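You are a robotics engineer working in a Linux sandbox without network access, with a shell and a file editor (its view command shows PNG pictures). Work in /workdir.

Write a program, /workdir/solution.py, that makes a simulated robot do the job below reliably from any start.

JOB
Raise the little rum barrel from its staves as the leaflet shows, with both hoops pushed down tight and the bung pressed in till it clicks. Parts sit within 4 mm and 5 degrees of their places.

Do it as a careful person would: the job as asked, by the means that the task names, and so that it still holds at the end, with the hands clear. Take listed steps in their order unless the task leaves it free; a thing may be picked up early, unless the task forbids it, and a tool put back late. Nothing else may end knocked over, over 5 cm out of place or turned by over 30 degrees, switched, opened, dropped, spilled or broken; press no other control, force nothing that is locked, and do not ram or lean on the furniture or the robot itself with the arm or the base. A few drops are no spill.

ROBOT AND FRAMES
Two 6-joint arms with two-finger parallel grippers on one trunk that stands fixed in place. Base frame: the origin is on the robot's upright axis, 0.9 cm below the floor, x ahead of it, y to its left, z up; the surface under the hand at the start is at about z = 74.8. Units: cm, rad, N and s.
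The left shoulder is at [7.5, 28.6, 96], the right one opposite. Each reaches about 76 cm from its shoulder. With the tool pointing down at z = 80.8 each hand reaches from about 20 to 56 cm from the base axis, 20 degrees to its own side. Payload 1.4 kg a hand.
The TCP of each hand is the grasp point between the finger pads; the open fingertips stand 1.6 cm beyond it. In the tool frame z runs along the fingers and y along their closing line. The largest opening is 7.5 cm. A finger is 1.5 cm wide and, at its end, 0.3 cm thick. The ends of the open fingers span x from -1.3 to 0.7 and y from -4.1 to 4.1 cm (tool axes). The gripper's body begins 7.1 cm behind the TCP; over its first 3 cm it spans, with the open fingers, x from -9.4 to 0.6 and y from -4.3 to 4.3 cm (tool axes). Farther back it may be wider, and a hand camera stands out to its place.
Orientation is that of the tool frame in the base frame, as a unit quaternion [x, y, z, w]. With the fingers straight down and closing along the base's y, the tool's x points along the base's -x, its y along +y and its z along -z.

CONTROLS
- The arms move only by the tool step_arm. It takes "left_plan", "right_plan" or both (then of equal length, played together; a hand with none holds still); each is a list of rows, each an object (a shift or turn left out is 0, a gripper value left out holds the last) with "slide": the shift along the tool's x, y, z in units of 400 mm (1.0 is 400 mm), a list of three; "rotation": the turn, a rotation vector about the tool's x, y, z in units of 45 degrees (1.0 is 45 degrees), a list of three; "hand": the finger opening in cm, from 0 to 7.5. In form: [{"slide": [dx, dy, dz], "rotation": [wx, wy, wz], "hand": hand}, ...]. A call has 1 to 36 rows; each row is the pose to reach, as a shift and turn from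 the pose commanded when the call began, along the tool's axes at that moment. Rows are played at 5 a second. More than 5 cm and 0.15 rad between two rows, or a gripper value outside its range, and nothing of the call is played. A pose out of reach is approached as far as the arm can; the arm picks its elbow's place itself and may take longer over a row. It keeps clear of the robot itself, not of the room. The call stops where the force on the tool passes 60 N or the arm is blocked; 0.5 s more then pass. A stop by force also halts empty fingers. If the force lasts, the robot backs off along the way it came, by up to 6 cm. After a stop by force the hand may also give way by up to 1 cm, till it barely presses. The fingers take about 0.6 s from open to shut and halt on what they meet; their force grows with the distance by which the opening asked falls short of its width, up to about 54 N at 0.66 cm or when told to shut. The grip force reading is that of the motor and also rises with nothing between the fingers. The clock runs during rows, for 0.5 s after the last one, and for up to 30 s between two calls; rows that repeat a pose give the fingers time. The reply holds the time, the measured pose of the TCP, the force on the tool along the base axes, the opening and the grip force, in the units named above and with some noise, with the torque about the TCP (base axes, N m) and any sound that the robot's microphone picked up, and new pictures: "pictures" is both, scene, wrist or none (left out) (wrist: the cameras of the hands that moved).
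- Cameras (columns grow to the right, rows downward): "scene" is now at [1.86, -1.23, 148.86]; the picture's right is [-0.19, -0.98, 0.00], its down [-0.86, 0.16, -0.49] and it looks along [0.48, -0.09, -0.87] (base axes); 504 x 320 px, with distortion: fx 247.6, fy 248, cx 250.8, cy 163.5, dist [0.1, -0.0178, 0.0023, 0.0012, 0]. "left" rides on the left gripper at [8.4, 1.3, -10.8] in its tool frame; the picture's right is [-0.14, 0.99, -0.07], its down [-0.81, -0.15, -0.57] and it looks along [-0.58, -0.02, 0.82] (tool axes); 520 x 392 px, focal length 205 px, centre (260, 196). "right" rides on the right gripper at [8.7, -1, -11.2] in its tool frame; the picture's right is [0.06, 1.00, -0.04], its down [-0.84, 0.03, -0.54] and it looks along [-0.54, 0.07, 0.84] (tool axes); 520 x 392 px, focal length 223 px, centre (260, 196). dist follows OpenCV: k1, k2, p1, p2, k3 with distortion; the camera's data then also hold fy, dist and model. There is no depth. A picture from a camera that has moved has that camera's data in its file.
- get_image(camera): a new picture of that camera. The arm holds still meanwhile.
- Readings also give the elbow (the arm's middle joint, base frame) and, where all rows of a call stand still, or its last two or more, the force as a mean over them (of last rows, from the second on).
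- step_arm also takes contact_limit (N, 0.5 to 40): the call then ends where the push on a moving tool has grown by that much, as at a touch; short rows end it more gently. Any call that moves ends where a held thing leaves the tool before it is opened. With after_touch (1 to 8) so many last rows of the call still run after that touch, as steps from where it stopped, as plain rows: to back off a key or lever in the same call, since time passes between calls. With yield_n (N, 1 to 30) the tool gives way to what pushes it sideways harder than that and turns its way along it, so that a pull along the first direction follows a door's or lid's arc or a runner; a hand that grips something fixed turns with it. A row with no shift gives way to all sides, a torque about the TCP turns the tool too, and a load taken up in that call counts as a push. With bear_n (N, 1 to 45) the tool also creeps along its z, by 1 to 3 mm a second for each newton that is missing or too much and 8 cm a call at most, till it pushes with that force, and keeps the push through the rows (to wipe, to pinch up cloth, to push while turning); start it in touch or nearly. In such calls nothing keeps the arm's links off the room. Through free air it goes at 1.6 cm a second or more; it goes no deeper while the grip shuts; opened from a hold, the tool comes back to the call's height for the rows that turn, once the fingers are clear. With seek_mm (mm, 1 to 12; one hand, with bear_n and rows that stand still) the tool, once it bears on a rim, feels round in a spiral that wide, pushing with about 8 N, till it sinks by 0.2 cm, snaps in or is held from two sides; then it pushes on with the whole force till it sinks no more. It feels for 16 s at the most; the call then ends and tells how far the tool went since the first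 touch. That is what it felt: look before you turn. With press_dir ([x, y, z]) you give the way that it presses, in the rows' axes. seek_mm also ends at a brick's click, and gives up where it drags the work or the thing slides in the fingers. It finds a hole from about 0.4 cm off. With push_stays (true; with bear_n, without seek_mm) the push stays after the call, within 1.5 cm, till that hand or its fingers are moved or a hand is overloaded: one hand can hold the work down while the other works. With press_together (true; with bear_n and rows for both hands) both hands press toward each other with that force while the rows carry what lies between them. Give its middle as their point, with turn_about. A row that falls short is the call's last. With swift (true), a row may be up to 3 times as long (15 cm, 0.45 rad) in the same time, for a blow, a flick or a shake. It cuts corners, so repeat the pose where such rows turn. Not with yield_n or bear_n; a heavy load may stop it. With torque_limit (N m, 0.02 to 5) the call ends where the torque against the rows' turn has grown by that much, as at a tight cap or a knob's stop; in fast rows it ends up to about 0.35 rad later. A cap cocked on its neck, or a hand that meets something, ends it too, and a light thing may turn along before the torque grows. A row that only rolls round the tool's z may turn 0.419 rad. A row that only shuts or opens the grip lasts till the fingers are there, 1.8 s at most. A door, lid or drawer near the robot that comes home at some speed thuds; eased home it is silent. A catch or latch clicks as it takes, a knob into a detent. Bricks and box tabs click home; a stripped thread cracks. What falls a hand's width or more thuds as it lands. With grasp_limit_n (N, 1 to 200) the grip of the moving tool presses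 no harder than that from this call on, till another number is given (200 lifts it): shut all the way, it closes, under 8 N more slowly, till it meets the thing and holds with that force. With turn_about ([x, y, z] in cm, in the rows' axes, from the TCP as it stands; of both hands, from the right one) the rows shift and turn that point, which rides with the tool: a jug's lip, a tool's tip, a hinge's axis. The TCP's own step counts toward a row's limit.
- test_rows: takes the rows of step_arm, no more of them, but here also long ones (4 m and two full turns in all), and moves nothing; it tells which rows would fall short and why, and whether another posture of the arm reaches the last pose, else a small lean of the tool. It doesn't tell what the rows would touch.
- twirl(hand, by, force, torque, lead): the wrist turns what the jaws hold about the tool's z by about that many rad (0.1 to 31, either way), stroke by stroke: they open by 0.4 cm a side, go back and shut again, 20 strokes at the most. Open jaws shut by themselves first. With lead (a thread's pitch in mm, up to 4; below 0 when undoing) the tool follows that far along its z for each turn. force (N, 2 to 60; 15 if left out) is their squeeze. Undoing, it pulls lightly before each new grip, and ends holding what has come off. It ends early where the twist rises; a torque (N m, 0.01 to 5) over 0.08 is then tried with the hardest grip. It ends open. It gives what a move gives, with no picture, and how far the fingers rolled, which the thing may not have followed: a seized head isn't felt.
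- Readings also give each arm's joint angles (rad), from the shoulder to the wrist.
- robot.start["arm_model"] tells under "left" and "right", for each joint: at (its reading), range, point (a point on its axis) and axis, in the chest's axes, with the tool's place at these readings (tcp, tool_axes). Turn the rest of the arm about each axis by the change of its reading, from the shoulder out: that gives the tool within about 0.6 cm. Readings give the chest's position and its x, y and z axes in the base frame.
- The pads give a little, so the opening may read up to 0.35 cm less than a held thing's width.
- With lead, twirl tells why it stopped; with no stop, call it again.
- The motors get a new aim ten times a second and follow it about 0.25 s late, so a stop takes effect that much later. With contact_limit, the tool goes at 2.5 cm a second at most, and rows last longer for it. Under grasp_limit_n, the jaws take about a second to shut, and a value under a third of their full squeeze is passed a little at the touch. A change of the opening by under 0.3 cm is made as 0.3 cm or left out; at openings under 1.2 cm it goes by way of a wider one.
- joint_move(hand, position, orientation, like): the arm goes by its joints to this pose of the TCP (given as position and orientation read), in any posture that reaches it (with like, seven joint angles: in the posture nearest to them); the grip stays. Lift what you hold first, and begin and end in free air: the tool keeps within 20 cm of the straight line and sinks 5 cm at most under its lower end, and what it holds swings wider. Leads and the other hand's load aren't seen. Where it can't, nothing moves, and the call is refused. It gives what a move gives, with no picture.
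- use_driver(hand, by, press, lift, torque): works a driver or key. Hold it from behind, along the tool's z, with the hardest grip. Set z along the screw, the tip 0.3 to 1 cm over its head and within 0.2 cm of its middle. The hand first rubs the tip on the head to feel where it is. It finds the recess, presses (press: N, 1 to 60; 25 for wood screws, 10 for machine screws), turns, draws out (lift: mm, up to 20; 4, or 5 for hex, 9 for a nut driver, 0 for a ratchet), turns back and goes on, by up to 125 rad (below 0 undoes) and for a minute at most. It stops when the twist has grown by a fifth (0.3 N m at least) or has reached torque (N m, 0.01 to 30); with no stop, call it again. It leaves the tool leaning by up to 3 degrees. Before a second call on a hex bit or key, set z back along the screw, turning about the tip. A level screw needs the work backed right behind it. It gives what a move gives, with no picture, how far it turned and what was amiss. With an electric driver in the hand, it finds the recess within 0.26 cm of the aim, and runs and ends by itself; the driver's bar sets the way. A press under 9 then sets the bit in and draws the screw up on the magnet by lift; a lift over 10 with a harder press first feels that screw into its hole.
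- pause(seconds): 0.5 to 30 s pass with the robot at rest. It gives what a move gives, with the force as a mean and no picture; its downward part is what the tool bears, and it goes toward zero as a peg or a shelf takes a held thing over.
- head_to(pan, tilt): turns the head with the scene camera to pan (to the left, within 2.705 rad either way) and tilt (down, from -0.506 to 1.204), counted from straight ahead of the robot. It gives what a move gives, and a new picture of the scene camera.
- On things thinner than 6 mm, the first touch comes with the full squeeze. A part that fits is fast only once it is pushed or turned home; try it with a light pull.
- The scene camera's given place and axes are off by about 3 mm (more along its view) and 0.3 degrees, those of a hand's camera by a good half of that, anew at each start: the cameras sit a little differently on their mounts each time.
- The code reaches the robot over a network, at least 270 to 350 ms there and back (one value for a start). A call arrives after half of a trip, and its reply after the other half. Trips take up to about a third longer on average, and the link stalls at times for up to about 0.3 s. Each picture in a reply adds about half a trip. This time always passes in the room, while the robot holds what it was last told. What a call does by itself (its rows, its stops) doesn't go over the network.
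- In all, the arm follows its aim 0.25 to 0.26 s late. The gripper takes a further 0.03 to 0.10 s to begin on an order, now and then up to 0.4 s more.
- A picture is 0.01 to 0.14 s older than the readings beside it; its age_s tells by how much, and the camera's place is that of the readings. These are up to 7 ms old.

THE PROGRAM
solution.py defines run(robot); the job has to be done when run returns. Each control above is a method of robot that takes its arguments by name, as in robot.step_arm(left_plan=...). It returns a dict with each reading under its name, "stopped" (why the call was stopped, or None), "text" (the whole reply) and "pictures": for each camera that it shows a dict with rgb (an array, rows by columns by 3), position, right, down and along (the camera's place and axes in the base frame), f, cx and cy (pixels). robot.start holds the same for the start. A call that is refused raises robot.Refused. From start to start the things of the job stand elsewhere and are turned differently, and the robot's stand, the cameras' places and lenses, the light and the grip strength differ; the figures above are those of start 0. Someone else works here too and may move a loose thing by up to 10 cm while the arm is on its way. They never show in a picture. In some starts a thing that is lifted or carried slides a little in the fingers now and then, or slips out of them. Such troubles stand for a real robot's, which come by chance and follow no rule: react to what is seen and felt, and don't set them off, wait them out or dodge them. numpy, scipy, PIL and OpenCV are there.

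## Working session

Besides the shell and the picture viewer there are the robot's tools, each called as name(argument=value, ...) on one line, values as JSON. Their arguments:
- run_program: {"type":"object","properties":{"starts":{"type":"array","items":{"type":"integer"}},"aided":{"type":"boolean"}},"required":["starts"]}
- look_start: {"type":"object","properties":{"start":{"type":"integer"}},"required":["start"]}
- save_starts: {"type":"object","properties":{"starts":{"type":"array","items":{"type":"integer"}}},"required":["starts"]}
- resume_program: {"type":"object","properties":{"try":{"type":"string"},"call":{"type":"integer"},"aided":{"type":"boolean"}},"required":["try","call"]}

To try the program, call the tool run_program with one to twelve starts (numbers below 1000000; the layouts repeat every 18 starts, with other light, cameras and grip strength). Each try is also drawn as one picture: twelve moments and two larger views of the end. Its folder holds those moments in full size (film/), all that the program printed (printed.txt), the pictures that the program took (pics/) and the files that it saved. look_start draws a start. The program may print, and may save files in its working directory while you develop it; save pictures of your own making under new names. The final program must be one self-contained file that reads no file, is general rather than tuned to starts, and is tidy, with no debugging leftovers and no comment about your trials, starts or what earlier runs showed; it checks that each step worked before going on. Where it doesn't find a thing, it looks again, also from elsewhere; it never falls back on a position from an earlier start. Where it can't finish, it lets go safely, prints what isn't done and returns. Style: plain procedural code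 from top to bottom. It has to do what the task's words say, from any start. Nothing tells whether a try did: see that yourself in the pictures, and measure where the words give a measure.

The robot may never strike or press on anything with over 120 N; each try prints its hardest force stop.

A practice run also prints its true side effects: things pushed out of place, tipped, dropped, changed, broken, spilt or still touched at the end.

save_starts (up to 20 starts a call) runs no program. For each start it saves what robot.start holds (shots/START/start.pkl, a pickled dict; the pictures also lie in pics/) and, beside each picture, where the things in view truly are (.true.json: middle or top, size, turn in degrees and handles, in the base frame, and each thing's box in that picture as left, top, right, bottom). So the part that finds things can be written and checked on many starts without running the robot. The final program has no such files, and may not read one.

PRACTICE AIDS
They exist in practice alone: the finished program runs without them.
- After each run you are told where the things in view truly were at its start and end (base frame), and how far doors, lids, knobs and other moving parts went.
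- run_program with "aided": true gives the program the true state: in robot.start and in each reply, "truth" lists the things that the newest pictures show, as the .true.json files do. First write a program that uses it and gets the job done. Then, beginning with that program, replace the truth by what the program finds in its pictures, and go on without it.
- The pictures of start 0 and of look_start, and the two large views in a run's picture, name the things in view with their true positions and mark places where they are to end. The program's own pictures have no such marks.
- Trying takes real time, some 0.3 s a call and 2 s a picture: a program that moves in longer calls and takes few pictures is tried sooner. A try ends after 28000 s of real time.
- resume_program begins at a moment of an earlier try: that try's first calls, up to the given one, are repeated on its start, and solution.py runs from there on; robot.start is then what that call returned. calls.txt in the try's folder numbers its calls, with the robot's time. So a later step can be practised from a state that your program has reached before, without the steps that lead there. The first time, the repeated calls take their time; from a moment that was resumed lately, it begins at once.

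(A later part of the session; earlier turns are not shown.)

```bash
cd /workdir && sed -n 262,305p src/9_job.py; cat dev/t4.py; cat dev/pr.py; cat /tmp/s5.py; ls /tmp/*57*.pkl
```

```text
def raise_stave(w, slot):
    foot, seat = the(w, "foot"), stave_seat(w, slot)
    things = loose(w, STAVES[slot == 0])
    astray = [thing for thing in things if norm(thing["T"][:2, 3] - foot["T"][:2, 3]) < 8 or holder(w, thing)]
    hand, thing, _ = bring(w, astray or things, seat[None], apply(seat, -3 * EZ), seat[:3, 0])
    steer(w, hand, foot, stave_seat(w, slot, 3.6, 1.0, 0.04), HANDS, 0.2)
    steer(w, hand, foot, stave_seat(w, slot, 3.3, 0.25, 0.04), HANDS, 0.12)
    for out in (0.13, 0.3, 0.5, 0.7):      # the band guides it past the edge of the foot's middle
        steer(w, hand, foot, stave_seat(w, slot, 1.7, out, 0.03), HANDS, out)
        steer(w, hand, foot, stave_seat(w, slot, 0.7, out, 0.02), HANDS, 0.1 + out, 2, 1.2)
        steer(w, hand, foot, stave_seat(w, slot, -0.2, out / 2 - 0.1, 0.01), HANDS, 0.2 + out, 2, 2)
        for push in (2, 4):
            if (thing["T"] - foot["T"] @ seat)[2, 3] > 0.35:
                say("wiggle", (inverse(foot["T"] @ seat) @ thing["T"])[2, 3])  # DEV
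                work_in(w, hand, 2 * out * seat[:3, 0] - push * EZ, *seat @ SPIRAL)
        if (thing["T"] - foot["T"] @ seat)[2, 3] < 0.6:
            break
    else:
        raise RuntimeError("the %s would not go into its slot" % thing["kind"])
    let_go(w, hand)
    look(w, *HANDS)
    say("seated", slot, difference(inverse(foot["T"] @ stave_seat(w, slot)) @ thing["T"], pose()) * [57, 57, 57, 1, 1, 1], thing["support"])  # DEV
    confirm(w, thing)
    note_seats(w)
    if thing["seat"] != slot:
        raise RuntimeError("the %s does not stand in its slot" % thing["kind"])


def seat_of(w, kind, rise=0.0, yaw=0.0):
    """In the foot's frame: a hoop, the head or the bung in its place, or so far above it."""
    return shift(0, 0, w["size"] * SEAT_HEIGHTS[kind] + rise) @ spin(EZ, yaw)


def off_seat(w, thing):
    """How far a hoop, the head or the bung is above its place, how far beside it, and how much it is tilted."""
    T = inverse(the(w, "foot")["T"] @ seat_of(w, thing["kind"])) @ thing["T"]
    say("  off seat", thing["kind"], T[2, 3], T[:2, 3], np.degrees(T[:2, 2]), thing["support"])  # DEV
    return T[2, 3], norm(T[:2, 3]), norm(T[:2, 2])


def on_the_way_down(w, kind, height, T):
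    """Level, tilted and cocked poses, turned as this one, of a part between its place and this height above it."""
exec(open('/workdir/dev/pr.py').read())
def state(run,lo,hi,x,y,yaw,n,upto=()):
    w,_=pr_world(run); V=pr_views(w,run,lo,hi)
    for t in w['things']:
        if t['kind'] in STAVES and t['T'] is not None: lose(t); del t['was']
    F=shift(x,y,w['table'])@spin(EZ,np.radians(yaw-90)); sp=[.01]*3+[.2]*3
    put(w,the(w,'foot'),F,sp); the(w,'foot')['seat']='foot'
    S=[t for t in w['things'] if t['kind'] in STAVES]; S[0]['kind']='tap stave'; S[0]['tap']=np.array([50.,0])
    for k,t in enumerate(S[:n]): put(w,t,F@stave_seat(w,k,lean=.025*(not upto)),sp); t['seat']=k
    for k in upto: put(w,the(w,k),F@seat_of(w,k),sp); the(w,k)['seat']=k
    fit_world(w,V,(8,4,2),PLAY,60)
    pickle.dump((w,V),open('/tmp/a%s.pkl'%run,'wb'))
    if not upto:
        take_stock(w,V); pickle.dump((w,V),open('/tmp/b%s.pkl'%run,'wb'))
    print(run,len(V),[(t['kind'][:4],t['T'][:3,3].round(1).tolist(),int(100*t['support'])) for t in known(w) if t['seat'] in (None,'foot')])
if sys.argv[1]=='a':
    print({k:len(s['skin']) for k,s in SHAPES.items()})
    state('57_167',1930,1996,44.3,-6.2,-107,6); state('57_163',1890,1952,47.9,-2.4,85,8,('wide hoop','head','small hoop'))
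else:
    state('57_158',1475,1530,42.4,-2.6,158,7); state('57_165',908,975,39.2,2.4,100,7)
exec(open('/workdir/dev/ld.py').read())
import json,copy
def _num(f): return int(f.split('/')[-1].split('_')[0])
def pr_views(w,run,lo,hi,op=0,park=True):
    V=[]
    for f in sorted(glob.glob('/workdir/runs/0%s_start%s/pics/*t.json'%tuple(run.split('_'))),key=_num):
        if not lo<=_num(f)<=hi: continue
        h=f[:-5].split('_')[-1]; p=json.load(open(f)); p['rgb']=cv2.imread(f[:-4]+'png')[...,::-1]
        w['arms'][h]['opening']=op[h] if isinstance(op,dict) else op
        if park: w['arms'][OTHER[h]]['read']=PARKED.copy()
        note_readings(w,dict(text='',pictures={h:p})); V.append(new_view(w,h,p)|{'call':_num(f)})
    return V
def pr_world(run):
    c='/tmp/pr%s.pkl'%run
    if not os.path.exists(c):
        D='/workdir/runs/0%s_start%s/'%tuple(run.split('_')); st=dict(text='',pictures={})
        if os.path.exists(D+'start.pkl'): st=pickle.load(open(D+'start.pkl','rb'))[0]
        else: st=pickle.load(open('/workdir/shots/%s/start.pkl'%run.split('_')[1],'rb'))
        w=new_world(types.SimpleNamespace(start=st)); w['dbg']=[]; w['robot']=None
        V=pr_views(w,run,1,50,7.5)[:18]; calibrate(w,V); find_table(w,V); find_size(w,V); find_things(w,V,KINDS); take_stock(w,V)
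        pickle.dump((w,V),open(c,'wb'))
    return pickle.load(open(c,'rb'))
def pr_barrel(w,V,x,y,yaw,upto=('wide hoop','head','small hoop')):
    F=shift(x,y,w['table'])@spin(EZ,np.radians(yaw-90)); sp=[.01]*3+[.2]*3
    put(w,the(w,'foot'),F,sp); the(w,'foot')['seat']='foot'
    for k,t in enumerate(sorted([t for t in w['things'] if t['kind'] in STAVES],key=lambda t:t['kind']!='tap stave')): put(w,t,F@stave_seat(w,k),sp); t['seat']=k
    for k in upto: put(w,the(w,k),F@seat_of(w,k),sp); the(w,k)['seat']=k
    fit_world(w,V,(8,4,2),PLAY,60)
def wload(f):
    w,V=pickle.load(open(f,'rb')); w.setdefault('missed',[])
    for t in w['things']: t.setdefault('tries',0)
    return w,V
exec(open('/workdir/dev/pr.py').read())
for r,slot in zip(sys.argv[1::2],sys.argv[2::2]):
    w,V=pickle.load(open('/tmp/b%s.pkl'%r,'rb')); g=grips_for(w,'oak stave'); S=loose(w,*STAVES)
    on=onward_costs(w,S[0],g,the(w,'foot')['T']@stave_seat(w,int(slot))[None])
    for t in S:
        print(r,t['T'][:3,3],'burden',[o['kind'] for o in burden(w,t)],'near',[(o['kind'],[b['kind'] for b in burden(w,o)],ease_of_taking(w,o)) for o in neighbours(w,t)])
        for h in HANDS:
            c=taking_costs(w,h,t,g,on[h])[0]; c0=taking_costs(w,h,t,g)[0]; k=c.argmin(); print('  ',h,c0.min(),np.isfinite(c0).sum(),c.min(),np.isfinite(c).sum(),g['width'][k],g['slide'][k],g['T'][k][:3,3])
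/tmp/a57_158.pkl
/tmp/a57_163.pkl
/tmp/a57_165.pkl
/tmp/a57_167.pkl
/tmp/b57_158.pkl
/tmp/b57_165.pkl
/tmp/b57_167.pkl
/tmp/pr57_158.pkl
/tmp/pr57_163.pkl
/tmp/pr57_165.pkl
/tmp/pr57_167.pkl
```

```bash
cd /workdir && sed -n 1,330p src/8_taking.py
```

```text
# ---------------------------------------------------------------- taking things and passing them on

STAND_OFF = 5.0
HEAD_DIP = 0.15       # the tilt at which the head goes in between the staves
PASSED_ON = STAVES + tuple(HOOPS)
PARTS = PASSED_ON + ("head", "bung")
SQUARE = np.array(rectangle(-1, 1, -1, 1, 0))
LEADING_POINTS = {kind: SQUARE * [0.5, 1.8, 0] + [-1.1, 0, -STAVE_END] if kind in STAVES
                  else 0.6 * SHAPES[kind]["radius"] * SQUARE
                  for kind in SHAPES}


def grip_family(spots, frames, slants, depths, widths, costs=0.0):
    """Grips that meet a thing at these spots, close along the frames' y and come along their z, slanted about y."""
    spot, flip, slant, depth = grid(np.arange(len(spots)), [0, np.pi], slants, depths)
    fingers = spin(EZ, flip) @ spin(EY, -slant) @ shift(0.3 * depth, 0, depth - FINGERTIP)
    T = (shift(*np.transpose(spots)) @ frames)[spot] @ fingers
    return {"T": T, "held": T, "slide": 0 * depth, "span": np.max(widths) + 0 * depth,
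            "width": np.broadcast_to(widths, len(spots))[spot],
            "cost": np.broadcast_to(costs, len(spots))[spot] + 0.8 * (slant - 0.2) ** 2 + 0.4 / depth ** 2}


def scoop_family(rims, slants, tilts, width, span):
    """Grips that slide one finger under a raised rim, which tilts up as they shut. The rims' y points down, their z inward."""
    rim, flip, slant, tilt, drop = grid(np.arange(len(rims)), [0, np.pi], slants, tilts, [0.45, 0.6, 0.8, 1.0])
    fingers = spin(EZ, flip) @ spin(EY, -slant) @ shift(0, 0, -FINGERTIP)
    return {"T": rims[rim] @ shift(0, drop, -0.3) @ spin(EX, -tilt) @ shift(0, -span / 2 - 0.4) @ fingers,
            "held": rims[rim] @ shift(0, -width / 2, np.minimum(drop / np.sin(tilt), 2.0)) @ fingers,
            "slide": np.minimum(0.6 + drop / np.tan(tilt), 2.3), "width": width + 0 * drop, "span": span + 0 * drop,
            "cost": 1 + 2 * (slant - 0.1) ** 2 + 2 * (np.sin(tilt) / drop) ** 2 + 0.3 / drop ** 2 + 2.5 * (tilt > 0.6)}


def stave_grips(size):
    """By the edges, or by the faces from a side or from an end."""
    def radii(z):
        return [np.interp(z, STAVE_SECTIONS[:, 0], column) for column in STAVE_SECTIONS.T[1:]]

    z, roll, way = grid([-5.0, -4.0, -3.0, -1.5, 0, 1.5, 4.0, 5.0], [-0.2, 0, 0.2], [1, -1])
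    outside = radii(z)[1]
    families = [grip_family(size * np.c_[outside * np.cos(EIGHTH / 2) - STAVE_RADIUS, 0 * z, z],
                            spin(EZ, roll) @ spin(EY, way * np.pi / 2), [-0.6, -0.3, 0, 0.25, 0.5, 0.75, 1.0],
                            [0.42, 0.55, 0.7, 0.9, 1.4],
                            2 * size * outside * np.sin(EIGHTH / 2), 0.01 * (z + 2) ** 2 + 2.5 * abs(roll))]
    z, roll, way = grid([-5.2, -3.5, -1.8, 0, 1.4, 3.7], [-0.2, 0, 0.2], [1, -1])
    inside, outside = radii(z)
    families.append(grip_family(size * np.c_[(inside + outside) / 2 - STAVE_RADIUS, 0 * z, z],
                                spin(EY, -0.04 * z) @ spin(EZ, roll) @ spin(EX, way * np.pi / 2) @ spin(EZ, np.pi / 2),
                                [-0.4, -0.1, 0.2, 0.5, 0.8], [0.8, 1.4], size * (outside - inside),
                                0.01 * (z + 2) ** 2 + 3 * abs(roll)))
    for z, lean, way, depth in ((-6.3, 0.17, 0, 1.1), (6.27, -0.21, np.pi, 1.0)):
        inside, outside = radii(z)
        families.append(grip_family(size * np.array([[(inside + outside) / 2 - STAVE_RADIUS, 0, z]]),
                                    spin(EY, lean) @ spin(EX, way) @ spin(EZ, np.pi / 2), np.arange(-0.2, 0.9, 0.12), [depth],
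                                    size * (outside - inside)))
        rim = shift(-0.5 * size, 0, np.sign(z) * size * STAVE_END) @ spin(EY, lean) @ spin(EX, way) @ spin(EZ, -np.pi / 2)
        families.append(scoop_family(rim[None], [-0.1, 0.25, 0.6], [0.2, 0.35, 0.5], size * 1.4, 6.6))
    z, way = grid([-6.5, -5.5, -4.5, -3, 4, 5, 6], [1, -1])
    rims = shift(*size * np.array([radii(z)[1] * np.cos(EIGHTH / 2) - STAVE_RADIUS, way * radii(z)[1] * np.sin(EIGHTH / 2), z]))
    families.append(scoop_family(rims @ spin(EX, way * np.pi / 2) @ spin(EZ, -np.pi / 2), [-0.1, 0.1, 0.3], [0.4, 0.55, 0.7],
                                 size * 1.3, 5.2))
    z, way = grid([-2, 0, 2], [1, -1])
    rims = shift(*size * np.array([radii(z)[0] - STAVE_RADIUS, 2.35 * way, z]))
    families.append(scoop_family(rims @ spin(EX, way * np.pi / 2) @ spin(EZ, np.pi / 2), [-0.1, 0.1, 0.3], [0.35, 0.5],
                                 size * 1.3, 5.2))
    return joined(families)


def round_grips(size, kind):
    """The head by its collar, the bung by its cap, a hoop or the foot's band by its wall."""
    if kind in ("head", "bung"):
        width, rolls = (3.12, [0.2]) if kind == "head" else (2.52, [0.35, 0.62, 0.72])
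        slants = [-0.55, -0.28, 0, 0.28, 0.55] + [-1.1, -0.82, 0.42, 0.7, 0.9, 1.1] * (kind == "bung")
        bearing, roll = grid(np.arange(24) * np.pi / 24, np.r_[0, rolls, np.negative(rolls)])
        height = 1.7 + 0 * roll if kind == "head" else 2.2 - 0.3 * abs(roll)
        from_top = grip_family(size * np.outer(height, EZ), spin(EZ, bearing) @ spin(EX, np.pi + roll), slants,
                               [0.65], size * (width * np.cos(roll) + 1.2 * np.sin(abs(roll))), 5 * abs(roll))
        past_plug = grip_family(np.tile(1.75 * size * EZ, (24, 1)), spin(EZ, bearing[roll == 0]),
                                [-0.62, 0.66, 0.75], [0.65], size * width)
        return joined([from_top] + [past_plug] * (kind == "bung"))
    around = spin(EZ, np.arange(24) * np.pi / 12)
    lower, upper, height = HOOPS.get(kind, (5.28, 6.29, BAND_HEIGHT))
    return grip_family(size * apply(around, [[0, upper - 0.08, height]])[:, 0],
                       around @ spin(EX, np.pi + np.arctan2(lower - upper, height)), [-0.55, -0.28, 0, 0.28, 0.5, 0.75],
                       [0.55 * min(height, 3) * size], 0.3)


def grips_for(w, kind):
    """Poses of the tool on a thing, with its width there and what speaks against each. The firm ones serve in mid-air."""
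    kind = kind.replace("tap", "oak")
    if kind not in w["grips"]:
        grips = w["grips"][kind] = stave_grips(w["size"]) if kind in STAVES else round_grips(w["size"], kind)
        grips["firm"] = (grips["cost"] < grips["cost"].min() + 0.15) | by_upper_end(grips) & (grips["slide"] == 0)
    return w["grips"][kind]


def by_upper_end(grips):
    return (grips["held"][:, 2, 3] > 5.3) & (grips["held"][:, 2, 2] < -0.5) & (grips["width"] < 3)


def reach_costs(w, hand, least, poses, *more):
    """How awkward these tool poses are for this arm, each together with the further ones, and its postures in them."""
    q, room = postures(w, hand, poses)
    for other in more:
        near, other_room = postures(w, hand, other)
        room = np.where(abs(near - q).max(-1) < 0.7, np.minimum(room, other_room), 0)
    return np.where(room > least, 0.08 / np.maximum(room, 0.03), np.inf), q


def with_air(scene, q, costs, least, count=400):
    """Adds to the lowest of these costs for a lack of air around the postures; the others are given up."""
    best = np.argsort(costs)[:count]
    best, result = best[np.isfinite(costs[best])], np.full(len(costs), np.inf)
    if len(best):
        air = clearance(scene, q[best])
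        result[best] = np.where(air > least, costs[best] + 0.1 / (air - least + 0.15).clip(0.1), np.inf)
    return result


def taking_costs(w, hand, thing, grips, onward=0.0, without=(), gaps=(1.8, 0.8)):
    """For each grip: how awkward it is to take the thing so from where it lies and go on, and the opening for it."""
    poses, lowest = thing["T"] @ grips["T"], hull(w, thing)[:, 2].min()
    scene = scene_for(w, hand, None, without, alone=True) | {"floor": lowest if abs(lowest - w["table"]) < 0.7 else w["table"]}
    costs, q = reach_costs(w, hand, 0.02, poses, poses @ shift(0, 0, -STAND_OFF), shift(-1, 0, 3) @ poses,
                           poses @ shift(0, 0, grips["slide"]))
    apart = np.where(grips["slide"], grips["span"], grips["width"])[:, None, None]
    tips = apply(poses, FINGERTIP * EZ + SQUARE * [0.45, 0.5, 0] + SQUARE * EY * apart / 2)
    costs += grips["cost"] + onward + np.where(tips[..., 2].min(1) > scene["floor"], 0, np.inf)
    pushed_off = inside_table(w, thing["T"][:3, 3] + 10 * unit(poses[:, :3, 2] * [1, 1, 0])) < 3
    costs += np.where(pushed_off & (grips["slide"] > 0), np.inf, 0)
    costs += sum(6 / (1 + (norm(apply(poses, 3 * SQUARE) - apply(T, 3 * SQUARE)).max(1) / 2.5) ** 2) for T in w["missed"])
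    best, openings = np.full(len(costs), np.inf), np.zeros(len(costs))
    for span in np.unique(grips["span"]):
        for gap, extra in zip(gaps, (np.where(grips["slide"], np.inf, 0), 0.7)):
            scene["opening"] = min(span + gap, 7.5)
            tried = with_air(scene, q, np.where(grips["span"] == span, costs + extra, np.inf), 0.08, 500)
            for back in (1.5, STAND_OFF):
                tried = with_air(scene, joints_for(hand, poses @ shift(0, 0, -back)), tried, 0.15, 100)
            openings, best = np.where(tried < best, scene["opening"], openings), np.minimum(tried, best)
    return best, openings


def upright(thing, places):
    return thing["kind"] in STAVES and places[..., 2, 2].min() > 0.9


def hovering(thing, places):
    """Where a thing is held before it is set down at these places."""
    if upright(thing, places):
        return places @ shift(1.5, 0, 4.5)
    return shift(0, 0, 3.5) @ places @ spin(EY, HEAD_DIP * (thing["kind"] == "head"))


def placing_costs(w, hand, thing, grips, places, least_room, least_air):
    """For each grip and each of these poses of the thing: how awkward it is to set it down there from above."""
    costs = np.full((len(grips["held"]), len(places)), np.inf)
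    worst = grips["cost"].min() + (1.2 if thing["kind"] in PASSED_ON else 9)
    usable = by_upper_end(grips) if upright(thing, places) else grips["cost"] < worst
    for family in (usable & (grips["width"] > 4), usable & (grips["width"] <= 4)):
        if family.any():
            poses, above = ((T @ grips["held"][family, None]).reshape(-1, 4, 4) for T in (places, hovering(thing, places)))
            reach, q = reach_costs(w, hand, least_room, poses, above, poses @ shift(0, 0, -3.5))
            scene = scene_for(w, hand, grips["width"][family].max() + 0.6, [thing], alone=True) | {"load": np.zeros((0, 3))}
            reach = reach.reshape(-1, len(places)) + grips["cost"][family, None]
            reach[reach.argsort().argsort() > 400 / family.sum() + 2] = np.inf
            costs[family] = with_air(scene, q, reach.ravel(), least_air, 15000).reshape(reach.shape)
    return costs


def steer(w, hand, thing, place, eyes, within, tries=4, slack=0.6):
    """Brings the tool, or what it holds, to a pose in the thing's frame, as seen by these hands.
    Trims the aim for the arm's sag."""
    arm = w["arms"][hand]
    for _ in range(tries):
        aim = thing["T"] @ place @ (inverse(arm["grip"]) if arm["held"] else pose())
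        glide(w, hand, shift(*arm["trim"]) @ aim)
        short = (aim - tool(w, hand))[:3, 3]
        arm["trim"] = np.clip(arm["trim"] + 0.6 * max(norm(short) - 0.15, 0) * unit(short), -0.3, [0.3, 0.3, 0.8])
        check_hold(w, hand)
        look(w, *eyes)
        now = arm["held"]["T"] if arm["held"] else tool(w, hand)
        marks = w["size"] * LEADING_POINTS[arm["held"]["kind"]] if arm["held"] else FINGERTIP * np.array([EZ])
        miss = norm(apply(now, marks) - apply(thing["T"] @ place, marks)).max()
        say("  steer", hand, "miss", miss, apply(inverse(thing["T"] @ place) @ now, marks).mean(0) - marks.mean(0), np.degrees(difference(inverse(thing["T"] @ place) @ now, pose())[:3]), arm["trim"])  # DEV
        if miss < within:
            break
    if miss > within + slack:
        raise RuntimeError("the %s hand stayed %.1f cm off its aim" % (hand, miss))


def give_up_on(w, thing, trouble):
    """Ends the step, and drops the belief about where this thing lies. For the standing barrel, one look is too little for that."""
    if not holder(w, thing) and (thing["seat"] is None or sum(part["seat"] is not None for part in w["things"]) < 4):
        lose(thing)
    raise RuntimeError(trouble)


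def confirm(w, thing, least=0.45):
    """Makes sure that the last look bore out the belief about a thing."""
    if thing["shown"] > 25 and thing["support"] < least:
        give_up_on(w, thing, "the %s is not where it was thought to be" % thing["kind"])


def close_on(w, hand, thing, grips, number):
    """Shuts the fingers on a thing, and checks its width between them.
    A stave's slanting edges are first felt for lightly, since a hard squeeze beside them would flip it."""
    arm, width = w["arms"][hand], grips["width"][number]
    before, least = arm["opening"], max(width - 0.55, 0.08)
    for squeeze in (LIGHT_SQUEEZE, FULL_SQUEEZE) if width > 4 else (FULL_SQUEEZE,):
        if arm["opening"] > least and not attempt(w, set_fingers, hand, 0, squeeze):
            set_fingers(w, hand, 0, squeeze)
    if not least < arm["opening"] < width + 0.4:
        set_fingers(w, hand, before)
        glide(w, hand, tool(w, hand) @ shift(0, 0, -STAND_OFF))
        give_up_on(w, thing, "the %s hand missed its grip on the %s" % (hand, thing["kind"]))
    giver = holder(w, thing)
    if giver:
        w["arms"][giver]["held"] = None
    arm.update(held=thing, width=width, meant=inverse(grips["held"][number]))
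    if grips["slide"][number]:
        put(w, thing, tool(w, hand) @ inverse(grips["held"][number]), [0.15] * 3 + [0.6] * 3)
    else:
        off_centre = (inverse(tool(w, hand)) @ thing["T"] @ grips["T"][number])[1, 3]
        put(w, thing, shift(*-off_centre * tool(w, hand)[:3, 1]) @ thing["T"], [0.06] * 3 + [0.3] * 3)


def approach(w, hand, thing, grip, opening):
    """Brings the tool to a pose on a thing at rest. Where its own camera shows little of the thing, the other hand watches.
    The pose counts as missed until it has led to a hold."""
    eyes = [hand]
    w["missed"].append(thing["T"] @ grip)
    park(w, OTHER[hand])
    travel(w, hand, joints_for(hand, thing["T"] @ grip @ shift(0, 0, -STAND_OFF)), opening)
    forget(w, thing["terms"], [0.03] * 3 + [0.2] * 3, 1.0)
    look(w, hand, reaches=(12, 7, 4, 2))
    if thing["shown"] < 45:
        eyes = HANDS
        watch(w, OTHER[hand], thing["T"][:3, 3], np.array([joints(w, hand), joints_for(hand, thing["T"] @ grip)]))
        relocate(w, thing, [thing["T"]], *eyes)
    confirm(w, thing)
    steer(w, hand, thing, grip @ shift(0, 0, -2), eyes, 0.3, 2)
    confirm(w, thing)
    steer(w, hand, thing, grip, eyes, 0.15, 2)
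    park(w, OTHER[hand])


def take(w, hand, thing, grips, number, opening):
    """Takes a thing from where it lies, and lifts it clear."""
    thing["tries"] += 1
    approach(w, hand, thing, grips["T"][number], opening)
    if grips["slide"][number]:
        start = thing["T"] @ grips["T"][number]
        glide(w, hand, shift(*grips["slide"][number] * unit(start[:3, 2] * [1, 1, 0])) @ start, step=0.4)
    close_on(w, hand, thing, grips, number)
    lift(w, hand, 6)
    thing["tries"] = 0
    w["missed"].pop()
    inspect(w, thing, hand)
    if thing["support"] - chance_fit(thing) < 0.62:
        watch(w, OTHER[hand], thing["T"][:3, 3], joints(w, hand)[None])
        inspect(w, thing, *HANDS)


def chance_fit(thing):
    """How much support a wrong pose may gain by chance, with so few of a thing's edge points in view."""
    return 1.25 / np.sqrt(thing["shown"] + 1)


def relocate(w, thing, guesses, *eyes):
    """Finds a thing that may have jumped to near any of these poses, the likeliest first.
    The less of a held thing is in view, the better any pose but the first has to fit."""
    views, found = [picture(w, hand) for hand in eyes], []
    others = [other for other in known(w, thing, the(w, "leaflet")) if any(in_sight(view, other, 42) for view in views)]
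    for T in guesses:
        guess = {"kind": thing["kind"], "T": T}
        share = settle(w, views, guess, others, (14, 8, 4, 2), ANY_WAY / 2)
        found.append((share - bool(found and holder(w, thing)) * chance_fit(guess), guess["T"]))
        share, T = max(found, key=lambda pair: pair[0])
        if share > 0.85 - 0.004 * len(found):
            break
    say("  inspect", len(found), found[0][0], share, difference(T, thing["T"]))  # DEV
    put(w, thing, T if share > 0.5 else thing["T"], [0.04] * 3 + [0.3] * 3)
    fit_world(w, views, (6, 4, 2), PLAY / 4, 42)
    dev_look(w, views)  # DEV
    return views


def slipped(w, thing):
    """Poses that a held thing may have got to by sliding or turning in the fingers, since the last look or since it was taken."""
    hand = holder(w, thing)
    starts = [w["arms"][hand]["grip"], w["arms"][hand]["meant"]] * 50
    scales = np.interp(np.arange(100), [0, 15, 45, 100], [0, 1.5, 1.5, 3.5])
    slips = w["dice"].normal(0, [0.12, 0.2, 0.06, 0.5, 0.1, 0.5], (100, 6)) * scales[:, None]
    return [tool(w, hand) @ nudged(pose(), slip) @ start for slip, start in zip(slips, starts)]


def inspect(w, thing, *eyes):
    """Finds how a held thing sits in the hand."""
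    study_staves(w, relocate(w, thing, slipped(w, thing), *eyes), [thing])


def lift(w, hand, height):
    """Raises the tool, and draws it in where the arm is too short for that."""
    start = tool(w, hand)
    inward = unit((arm_root(hand) - start[:3, 3]) * [1, 1, 0])
    poses = shift(*np.transpose(height * (EZ + np.arange(0, 1, 0.1)[:, None] * inward))) @ start
    glide(w, hand, poses[np.minimum(postures(w, hand, poses)[1], 0.02).argmax()])
    check_hold(w, hand)


def park(w, hand):
    if norm(joints(w, hand) - PARKED) > 0.3:
        travel(w, hand, PARKED)


def crowding(many, one):
    """For each of many grips on a thing: how much that gripper and one in the other grip are in each other's way."""
    balls = np.r_[PALM_BALLS, [(0, 0, 0.6, 1), (-0.8, 0, -1.4, 1.7), (-2, 0, -4.4, 2.8)]]
    gaps = (cdist(apply(many, balls[:, :3]).reshape(-1, 3), apply(one, balls[:, :3])) - balls[:, 3]).min(1)
    gaps = (gaps.reshape(len(many), -1) - balls[:, 3]).min(1)
    return np.where(gaps > 1, 2 / gaps.clip(1, 4), np.inf)


def meeting_poses(w, count):
    return pose(Rotation.random(count, random_state=w["dice"]).as_matrix(),
                w["dice"].uniform([26, -20, w["table"] + 10], [48, 20, w["table"] + 34], (count, 3)))


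def passing_costs(w, grips, held):
```

```bash
cd /workdir && sed -n 330,640p src/8_taking.py
```

```text
def passing_costs(w, grips, held):
    """For each giving hand, each firm grip of the other, and each of these tool poses of its own: how awkward that is."""
    firm, marks = grips["T"][grips["firm"]], [[0, 0, 0], [-4, 0, -16], [9, 0, -12]]
    if "chances" not in grips:
        poses = meeting_poses(w, 5000)
        left, right = (np.float32([postures(w, hand, poses @ T)[1] > 0.15 for T in firm]) for hand in HANDS)
        grips["chances"] = {"left": right @ left.T, "right": left @ right.T}
    like = cdist(apply(held, marks).reshape(-1, 9), apply(firm, marks).reshape(-1, 9)).argmin(1)
    costs = np.array([crowding(held, T) for T in firm]) + grips["cost"][grips["firm"], None] + 0.7
    return {hand: costs + 5 / (grips["chances"][hand][:, like] + 0.5) for hand in HANDS}


def onward_costs(w, thing, grips, places):
    """For each hand and grip: how awkward it is to get the thing to one of the places, from hand to hand if need be."""
    placing = onward = {hand: placing_costs(w, hand, thing, grips, places, 0.14, 0.0).min(1) for hand in HANDS}
    if thing["kind"] in PASSED_ON:
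        passing = grips["passing"] = grips.get("passing") or passing_costs(w, grips, grips["held"])
        for _ in range(3):
            onward = {hand: np.minimum(placing[hand], (passing[hand] + onward[OTHER[hand]][grips["firm"], None]).min(0))
                      for hand in HANDS}
    say("placing", [placing[hand].min() for hand in HANDS])  # DEV
    if thing["kind"] == "bung":      # it can be laid down and taken anew
        return {hand: np.minimum(placing[hand], 20) for hand in HANDS}
    return onward


def plan_meeting(w, giver, grips, onward, variety):
    """The giver's posture for passing on what it holds, and the grip in which the other hand takes it."""
    arm, taker = w["arms"][giver], OTHER[giver]
    own, back, poses = inverse(arm["grip"]), shift(0, 0, -STAND_OFF), meeting_poses(w, 40000)
    costs = np.where(grips["firm"], onward, np.inf)
    costs[grips["firm"]] += passing_costs(w, grips, own[None])[giver][:, 0]
    chosen = np.argsort(costs + w["dice"].uniform(0, variety, len(costs)))[:min(np.sum(costs <= costs.min() + 2 * variety), 15)]
    giving, _ = reach_costs(w, giver, 0.1, poses @ own, poses @ own @ back)
    giving += 0.03 * (poses[:, 2, 3] - w["table"]) + 0.1 * (12 - inside_table(w, poses[:, :3, 3])).clip(0)
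    giving += 0.1 * (18 - norm(poses[:, :2, 3] - site_of(w))).clip(0)
    poses, giving = poses[np.isfinite(giving)], giving[np.isfinite(giving)]
    tools = poses @ grips["T"][chosen, None]
    total = reach_costs(w, taker, 0.1, tools, tools @ back)[0] + giving + costs[chosen, None]
    scenes = scene_for(w, giver, alone=True), scene_for(w, taker, 7.5, alone=True)
    total[total.argsort().argsort() > 80] = np.inf
    for k, n in zip(*np.unravel_index(np.argsort(total, None)[:np.isfinite(total).sum()], total.shape)):
        giver_q = joints_for(giver, poses[n] @ own @ shift(0, 0, np.linspace(0, -STAND_OFF, 3)))
        taker_q = joints_for(taker, tools[k, n] @ shift(0, 0, np.linspace(0, -STAND_OFF, 3)))
        (a, radii), (b, _) = arm_balls(giver, giver_q, arm["width"] + 2), arm_balls(taker, taker_q, grips["width"][chosen[k]] + 2)
        gaps = norm(a[:, None, :, None] - b[None, :, None]) - radii - radii[:, None]
        if (gaps.min() > 1.0 and min(gaps[..., -10:].min(), gaps[..., -10:, :].min()) > 3
                and min(clearance(scene, q).min() for scene, q in zip(scenes, (giver_q, taker_q))) > 2.5):
            return giver_q[0], chosen[k]
    return None


def pass_on(w, giver, posture, grips, number):
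    """Passes what one hand holds to the other."""
    taker, thing, grip = OTHER[giver], w["arms"][giver]["held"], grips["T"][number]
    park(w, taker)
    travel(w, giver, posture)
    for _ in range(2):
        ready = thing["T"] @ grip @ shift(0, 0, -STAND_OFF)
        travel(w, taker, joints_for(taker, ready), min(grips["width"][number] + 2.2, 7.5))
        inspect(w, thing, *HANDS)
        confirm(w, thing, 0.58)
        if norm(apply(inverse(ready) @ thing["T"] @ grip, -STAND_OFF * EZ)) < 1.2:
            break
    steer(w, taker, thing, grip @ shift(0, 0, -3), HANDS, 0.4, 2)
    steer(w, taker, thing, grip, HANDS, 0.15, 3)
    close_on(w, taker, thing, grips, number)
    set_fingers(w, giver, w["arms"][giver]["width"] + 2)
    glide(w, giver, tool(w, giver) @ shift(0, 0, -STAND_OFF))
    check_hold(w, taker)
    inspect(w, thing, *HANDS)
    confirm(w, thing)


def present_grip(w, hand):
    arm = w["arms"][hand]
    return {"held": inverse(arm["grip"])[None], "width": np.array([arm["width"]]), "cost": np.zeros(1)}


def burden(w, thing):
    """The loose parts that lie on this thing."""
    own = skin(w, thing)
    plan, found = cKDTree(own[:, :2]), []
    for other in loose(w, *PARTS):
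        points = skin(w, other)
        gap, below = plan.query(points[:, :2], distance_upper_bound=0.25)
        rise = points[gap < 1, 2] - own[below[gap < 1], 2]
        if other is not thing and len(rise) > 10 and rise.mean() > 0.5:
            found.append(other)
    return found


def pick_up(w, things, grips, onward):
    """Takes the handiest of these like things, those near the foot first. Tells whether any could be taken."""
    options = []
    for thing in things:
        for hand in HANDS if not burden(w, thing) and thing["tries"] < 2 else ():
            costs, openings = taking_costs(w, hand, thing, grips, onward[hand])
            costs += 0.2 * min(norm(thing["T"][:2, 3] - site_of(w) - [5, 0]), 25)
            options.append((costs.min(), hand, thing, grips, costs.argmin(), openings[costs.argmin()]))
    cost, *choice = min(options, key=lambda option: option[0], default=[np.inf])
    if np.isfinite(cost):
        say("take", choice[1]["kind"], choice[1]["T"][:3, 3], choice[0], "costs", np.array([o[0] for o in options]).round(1), "grip", grips["T"][choice[3]][:3, 3], grips["T"][choice[3]][:3, 2], choice[4])  # DEV
        take(w, *choice)
    return np.isfinite(cost)


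def fetch(w, things, places, depth=3):
    """Gets the handiest of these like things into a hand that can set it at one of the places. Gives hand and place.
    Where none can be taken, works toward that, through at most depth things that are in each other's way."""
    lay_aside(w, things)
    kind = things[0]["kind"]
    grips = grips_for(w, kind)
    onward = onward_costs(w, things[0], grips, places)
    if not any(holder(w, thing) for thing in things) and not pick_up(w, things, grips, onward):
        for thing in things:
            thing["tries"] = min(thing["tries"], 1)
        badly_turned = [thing for thing in things if not thing["tries"] and at_hand(w, thing)]
        if badly_turned and places[0, 2, 3] > w["table"] + 9:
            set_down(w, badly_turned[0], free_places(w, badly_turned[0], site_of(w)))
        elif depth:
            any(free_up(w, thing, site_of(w), depth - 1) for thing in things)
        raise RuntimeError("no hand could take the %s as it lay" % kind)
    thing = next(thing for thing in things if holder(w, thing))
    for _ in range(6):
        if thing["kind"] != kind:
            raise RuntimeError("the stave in hand is no %s" % kind)
        hand = holder(w, thing)
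        snap(w, "held")  # DEV
        costs = placing_costs(w, hand, thing, present_grip(w, hand), places, 0.05, -0.35)[0]
        if np.isfinite(costs.min()):
            return hand, costs.argmin()
        meetings = (plan_meeting(w, hand, grips, onward[OTHER[hand]], variety) for variety in [0.5] * 6 + [1, 1, 3, 6, 6])
        meeting = kind in PASSED_ON and next(filter(None, meetings), None)
        if not meeting:
            break
        say("pass", hand, meeting[0], grips["T"][meeting[1]][:3, 3], grips["T"][meeting[1]][:3, 2])  # DEV
        pass_on(w, hand, meeting[0], grips, meeting[1])
    if kind == "bung" and places[0, 2, 2] > 0.9:
        lay_bung_over(w, hand, onward)
        raise RuntimeError("the bung had to be laid on its side first")
    raise RuntimeError("no hand can bring the %s to its place" % kind)


def let_go(w, hand, gap=0.6):
    """Opens the fingers by this gap and backs off. A finger that is caught is rocked free."""
    arm = w["arms"][hand]
    if arm["push"].any():
        ease_off(w, hand)
    thing, arm["held"] = arm["held"], None
    set_fingers(w, hand, max(arm["width"], arm["opening"]) + gap)
    put(w, thing, thing["T"], [0.04] * 3 + [0.3] * 3)
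    start = tool(w, hand)
    glide(w, hand, start @ shift(0, 0, -3.5))
    for swing in (0.12, 0.25):
        if norm((tool(w, hand) - start)[:3, 3]) < 2.5:
            say("CAUGHT", swing)  # DEV
            rocking = shift(0, 0, FINGERTIP - np.linspace(0, 1.5, 8)) @ spin(EY, swing * np.tile([1, -1], 4))
            glide(w, hand, *start @ rocking @ shift(0, 0, -FINGERTIP), start @ shift(0, 0, -3.5))


# ---------------------------------------------------------------- making room on the table

def plan_of(w, things):
    """The things' outlines as seen from above."""
    return cKDTree(np.concatenate([hull(w, thing)[::2, :2] for thing in things] + [np.zeros((1, 2))]))


def free_places(w, thing, site, turn=None, count=50):
    """Poses in which a thing can lie, or touch if turned so, on the bare table, clear of the others and of the barrel's site."""
    x, y, yaw, side = w["dice"].uniform([24, -48, 0, 0], [56, 48, 2 * np.pi, 1], (3000, 4)).T
    places = shift(x, y) @ spin(EZ, yaw)
    if turn is not None:
        places = places @ pose(turn)
    elif thing["kind"] in STAVES:
        places = places @ spin(EY, np.where((side > 0.5) | (thing["kind"] == "tap stave"), -np.pi / 2, np.pi / 2))
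    points = apply(places, carrying(w, {}, thing, pose())["load"])
    places[:, 2, 3] += w["table"] - (w["size"] * SHAPES[thing["kind"]]["quads"] @ places[:, 2, :3].T).min((0, 1))
    air = np.minimum(plan_of(w, known(w, thing)).query(points[..., :2], distance_upper_bound=9)[0], inside_table(w, points) - 2)
    air = np.minimum(air, norm(points[..., :2] - site) - 11).min(1)
    return places[np.argsort(0.02 * norm(places[:, :2, 3] - [35, 0]) - air.clip(max=3.5))[:min((air > 0.8).sum(), count)]]


def set_down(w, thing, places, depth=3):
    """Takes a thing to one of these poses on the table."""
    if not len(places):
        raise RuntimeError("no room on the table for the %s" % thing["kind"])
    hand, number = fetch(w, [thing], places, depth)
    say("set down", thing["kind"], places[number][:3, 3])  # DEV
    park(w, OTHER[hand])
    travel(w, hand, joints_for(hand, hovering(thing, places[number]) @ inverse(w["arms"][hand]["grip"])))
    look(w, hand)
    for height in (1.2, -0.1):
        steer(w, hand, {"T": shift(0, 0, height)}, places[number], [hand], 0.4, 2, 1.5)
    let_go(w, hand, 1.2)
    look(w, hand, reaches=(12, 7, 4, 2))
    park(w, hand)
    confirm(w, thing)


def lay_bung_over(w, hand, onward):
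    """Lays the held bung on its side, at a place from where it can be taken anew and brought on."""
    thing, grips, grip = the(w, "bung"), grips_for(w, "bung"), w["arms"][hand]["grip"]
    lying = free_places(w, thing, site_of(w), spin(EY, np.pi / 2)[:3, :3], 600)
    places = lying @ shift(0, 0, 2.5) @ spin(EY, 0.25) @ shift(0, 0, -2.5) @ spin(EZ, -np.arctan2(grip[2, 1], grip[2, 0]))
    costs = placing_costs(w, hand, thing, present_grip(w, hand), places, 0.08, -0.2)[0]
    later = w | {"arms": {side: arm | {"held": None} for side, arm in w["arms"].items()}}
    chosen = np.argsort(costs)[:40]
    anew = [min(30, *(taking_costs(later, side, thing | {"T": T}, grips, onward[side], [thing])[0].min() for side in HANDS))
            for T in lying[chosen]]
    say("lay over", np.sort(costs[chosen] + anew)[:5])  # DEV
    set_down(w, thing, places[chosen[np.argsort(costs[chosen] + anew)[:1]]])


def ease_of_taking(w, thing, without=()):
    return min(taking_costs(w, hand, thing, grips_for(w, thing["kind"]), 0, without)[0].min() for hand in HANDS)


def at_hand(w, thing):
    return not burden(w, thing) and np.isfinite(ease_of_taking(w, thing))


def shoves(w, thing):
    """Ways to push or drag a thing along the table: a frame at its outline or top with x along the way,
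    the stroke, and the thing's pose then."""
    is_stave, axis = thing["kind"] in STAVES, thing["T"][:3, 2]
    for number in range(0, 8, 1 + is_stave):
        frame = shift(*thing["T"][:2, 3], w["table"]) @ spin(EZ, np.arctan2(axis[1], axis[0]) + number * EIGHTH)
        points = apply(inverse(frame), hull(w, thing))
        for aside, stroke in [(0, 4), (0, 8)] + [(-5.5, 4.5), (5.5, 4.5)] * (is_stave and number % 4 == 2):
            across = points[abs(points[:, 1] - aside) < 1.2, 0]
            move = spin(EZ, -np.arctan(stroke / aside)) if aside else shift(stroke)
            if len(across):
                yield (frame @ shift(across.max() - 0.5 if thing["kind"] in HOOPS else across.min(), aside), stroke,
                       frame @ move @ inverse(frame) @ thing["T"])
        for stroke in (4, 8) if is_stave and abs(thing["T"][2, 0]) > 0.9 else ():
            top = points[norm(points[:, :2]) < 1.5, 2].max()
            yield frame @ shift(1, 0, top), stroke, shift(*stroke * frame[:3, 0]) @ thing["T"]


def plan_shove(w, thing):
    """The push with shut fingers that makes a thing easiest to take: the hand, its first and last pose,
    and the thing's pose then."""
    back, yaw, pitch = grid([0.7, 1.2, 1.8], [-0.5, 0, 0.5], [-0.5, 0, 0.3, 0.55, 0.75, 0.9])
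    hooks = grip_family(np.outer(-back, EX), spin(EZ, yaw) @ spin(EY, pitch) @ END_FOR_END @ spin(EZ, np.pi / 2),
                        [-0.3, 0, 0.3, 0.6], [1.0], 0.0, abs(yaw) + 2 * pitch ** 2)
    tips = apply(hooks["T"], FINGERTIP * EZ + SQUARE * [0.6, 0.25, 0])
    back = np.repeat(back, len(tips) // len(back))
    hooks["T"][:, :3, 3] += np.c_[-back, 0 * back, 0.3 + np.ptp(tips[..., 2], axis=1) / 2] - tips.mean(1)
    lying = [other for other in loose(w, *PARTS) if other is not thing and not upright(other, other["T"])]
    firm, light = (cKDTree(np.concatenate([hull(w, other) for other in group] + [np.zeros((1, 3))]))
                   for group in (known(w, thing, *lying), lying))
    best, points = (np.inf,), w["size"] * SHAPES[thing["kind"]]["edge"][::3]
    for frame, stroke, result in shoves(w, thing):
        swept = apply(np.r_[[thing["T"]], tool_line(thing["T"], result, 1.5)[1:]], points)
        touching = np.isfinite([tree.query(swept, distance_upper_bound=0.4)[0] for tree in (firm, light)]).sum(-1)
        cost = (touching[:, 1:] > touching[:, :1]).mean(1) @ [12, 4]
        if inside_table(w, result[:3, 3]) < min(6, inside_table(w, thing["T"][:3, 3]) + 2) or cost > 8:
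            continue
        far = min(norm(result[:2, 3] - arm_root(hand)[:2]) for hand in HANDS)
        cost += min(ease_of_taking(w, thing | {"T": result}, [thing]), 8) + 0.2 * abs(far - 40)
        cost += (frame[2, 3] > w["table"] + 0.5) + w["dice"].uniform(0, 1)
        tools = hooks | {"T": inverse(thing["T"]) @ frame @ hooks["T"]}
        ends = frame @ shift(stroke + 0.5) @ hooks["T"]
        for hand in HANDS if cost < best[0] else ():
            reach, q = reach_costs(w, hand, 0.02, ends, shift(0, 0, 3) @ ends)
            onward = cost + with_air(scene_for(w, hand, 0, [thing], alone=True), q, reach, 0.1)
            costs = taking_costs(w, hand, thing, tools, onward, gaps=[0])[0]
            if costs.min() < best[0]:
                best = (costs.min(), hand, tools["T"][costs.argmin()], inverse(thing["T"]) @ ends[costs.argmin()], result)
    return best[1:]


def shove(w, thing):
    """Pushes a thing to where it can be taken. Tells whether there was a way to."""
    plan = plan_shove(w, thing)
    if plan:
        hand, first, last, result = plan
        say("shove", thing["kind"], thing["T"][:3, 3], "to", result[:3, 3], hand, apply(thing["T"] @ first, FINGERTIP * EZ))  # DEV
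        approach(w, hand, thing, first, 0)
        on_top = apply(tool(w, hand), FINGERTIP * EZ)[2] > w["table"] + 1.0
        for T in (first, last):
            glide(w, hand, shift(0, 0, -0.7 * on_top) @ thing["T"] @ T, step=0.4, push=-(4 if on_top else 1.5) * EZ)
        thing["T"] = result
        lift(w, hand, 5)
        park(w, hand)
        lose(thing)
        look_around(w)
    return bool(plan)


def neighbours(w, thing):
    """The loose parts close to a thing, the nearest first."""
    plan = plan_of(w, [thing])
    gaps = [(plan.query(hull(w, other)[::3, :2])[0].min() - 0.3 * (hull(w, other)[:, 2].max() - w["table"]), other)
            for other in loose(w, *PARTS) if other is not thing]
    return [other for gap, other in sorted(gaps, key=lambda pair: pair[0]) if gap < 3]


def free_up(w, thing, site, depth=2):
    """Does one thing toward getting at a part: lays aside what is in its way, or pushes it. Tells whether it could."""
    above, near = burden(w, thing), neighbours(w, thing)
    crowded = above or np.isfinite(ease_of_taking(w, thing, near))
    if not crowded and shove(w, thing):
        return True
    for other in above or near:
        if at_hand(w, other):
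            set_down(w, other, free_places(w, other, site), depth)
            return True
    return bool(crowded and shove(w, thing)) or depth > 0 and any(free_up(w, other, site, depth - 1) for other in near)
```

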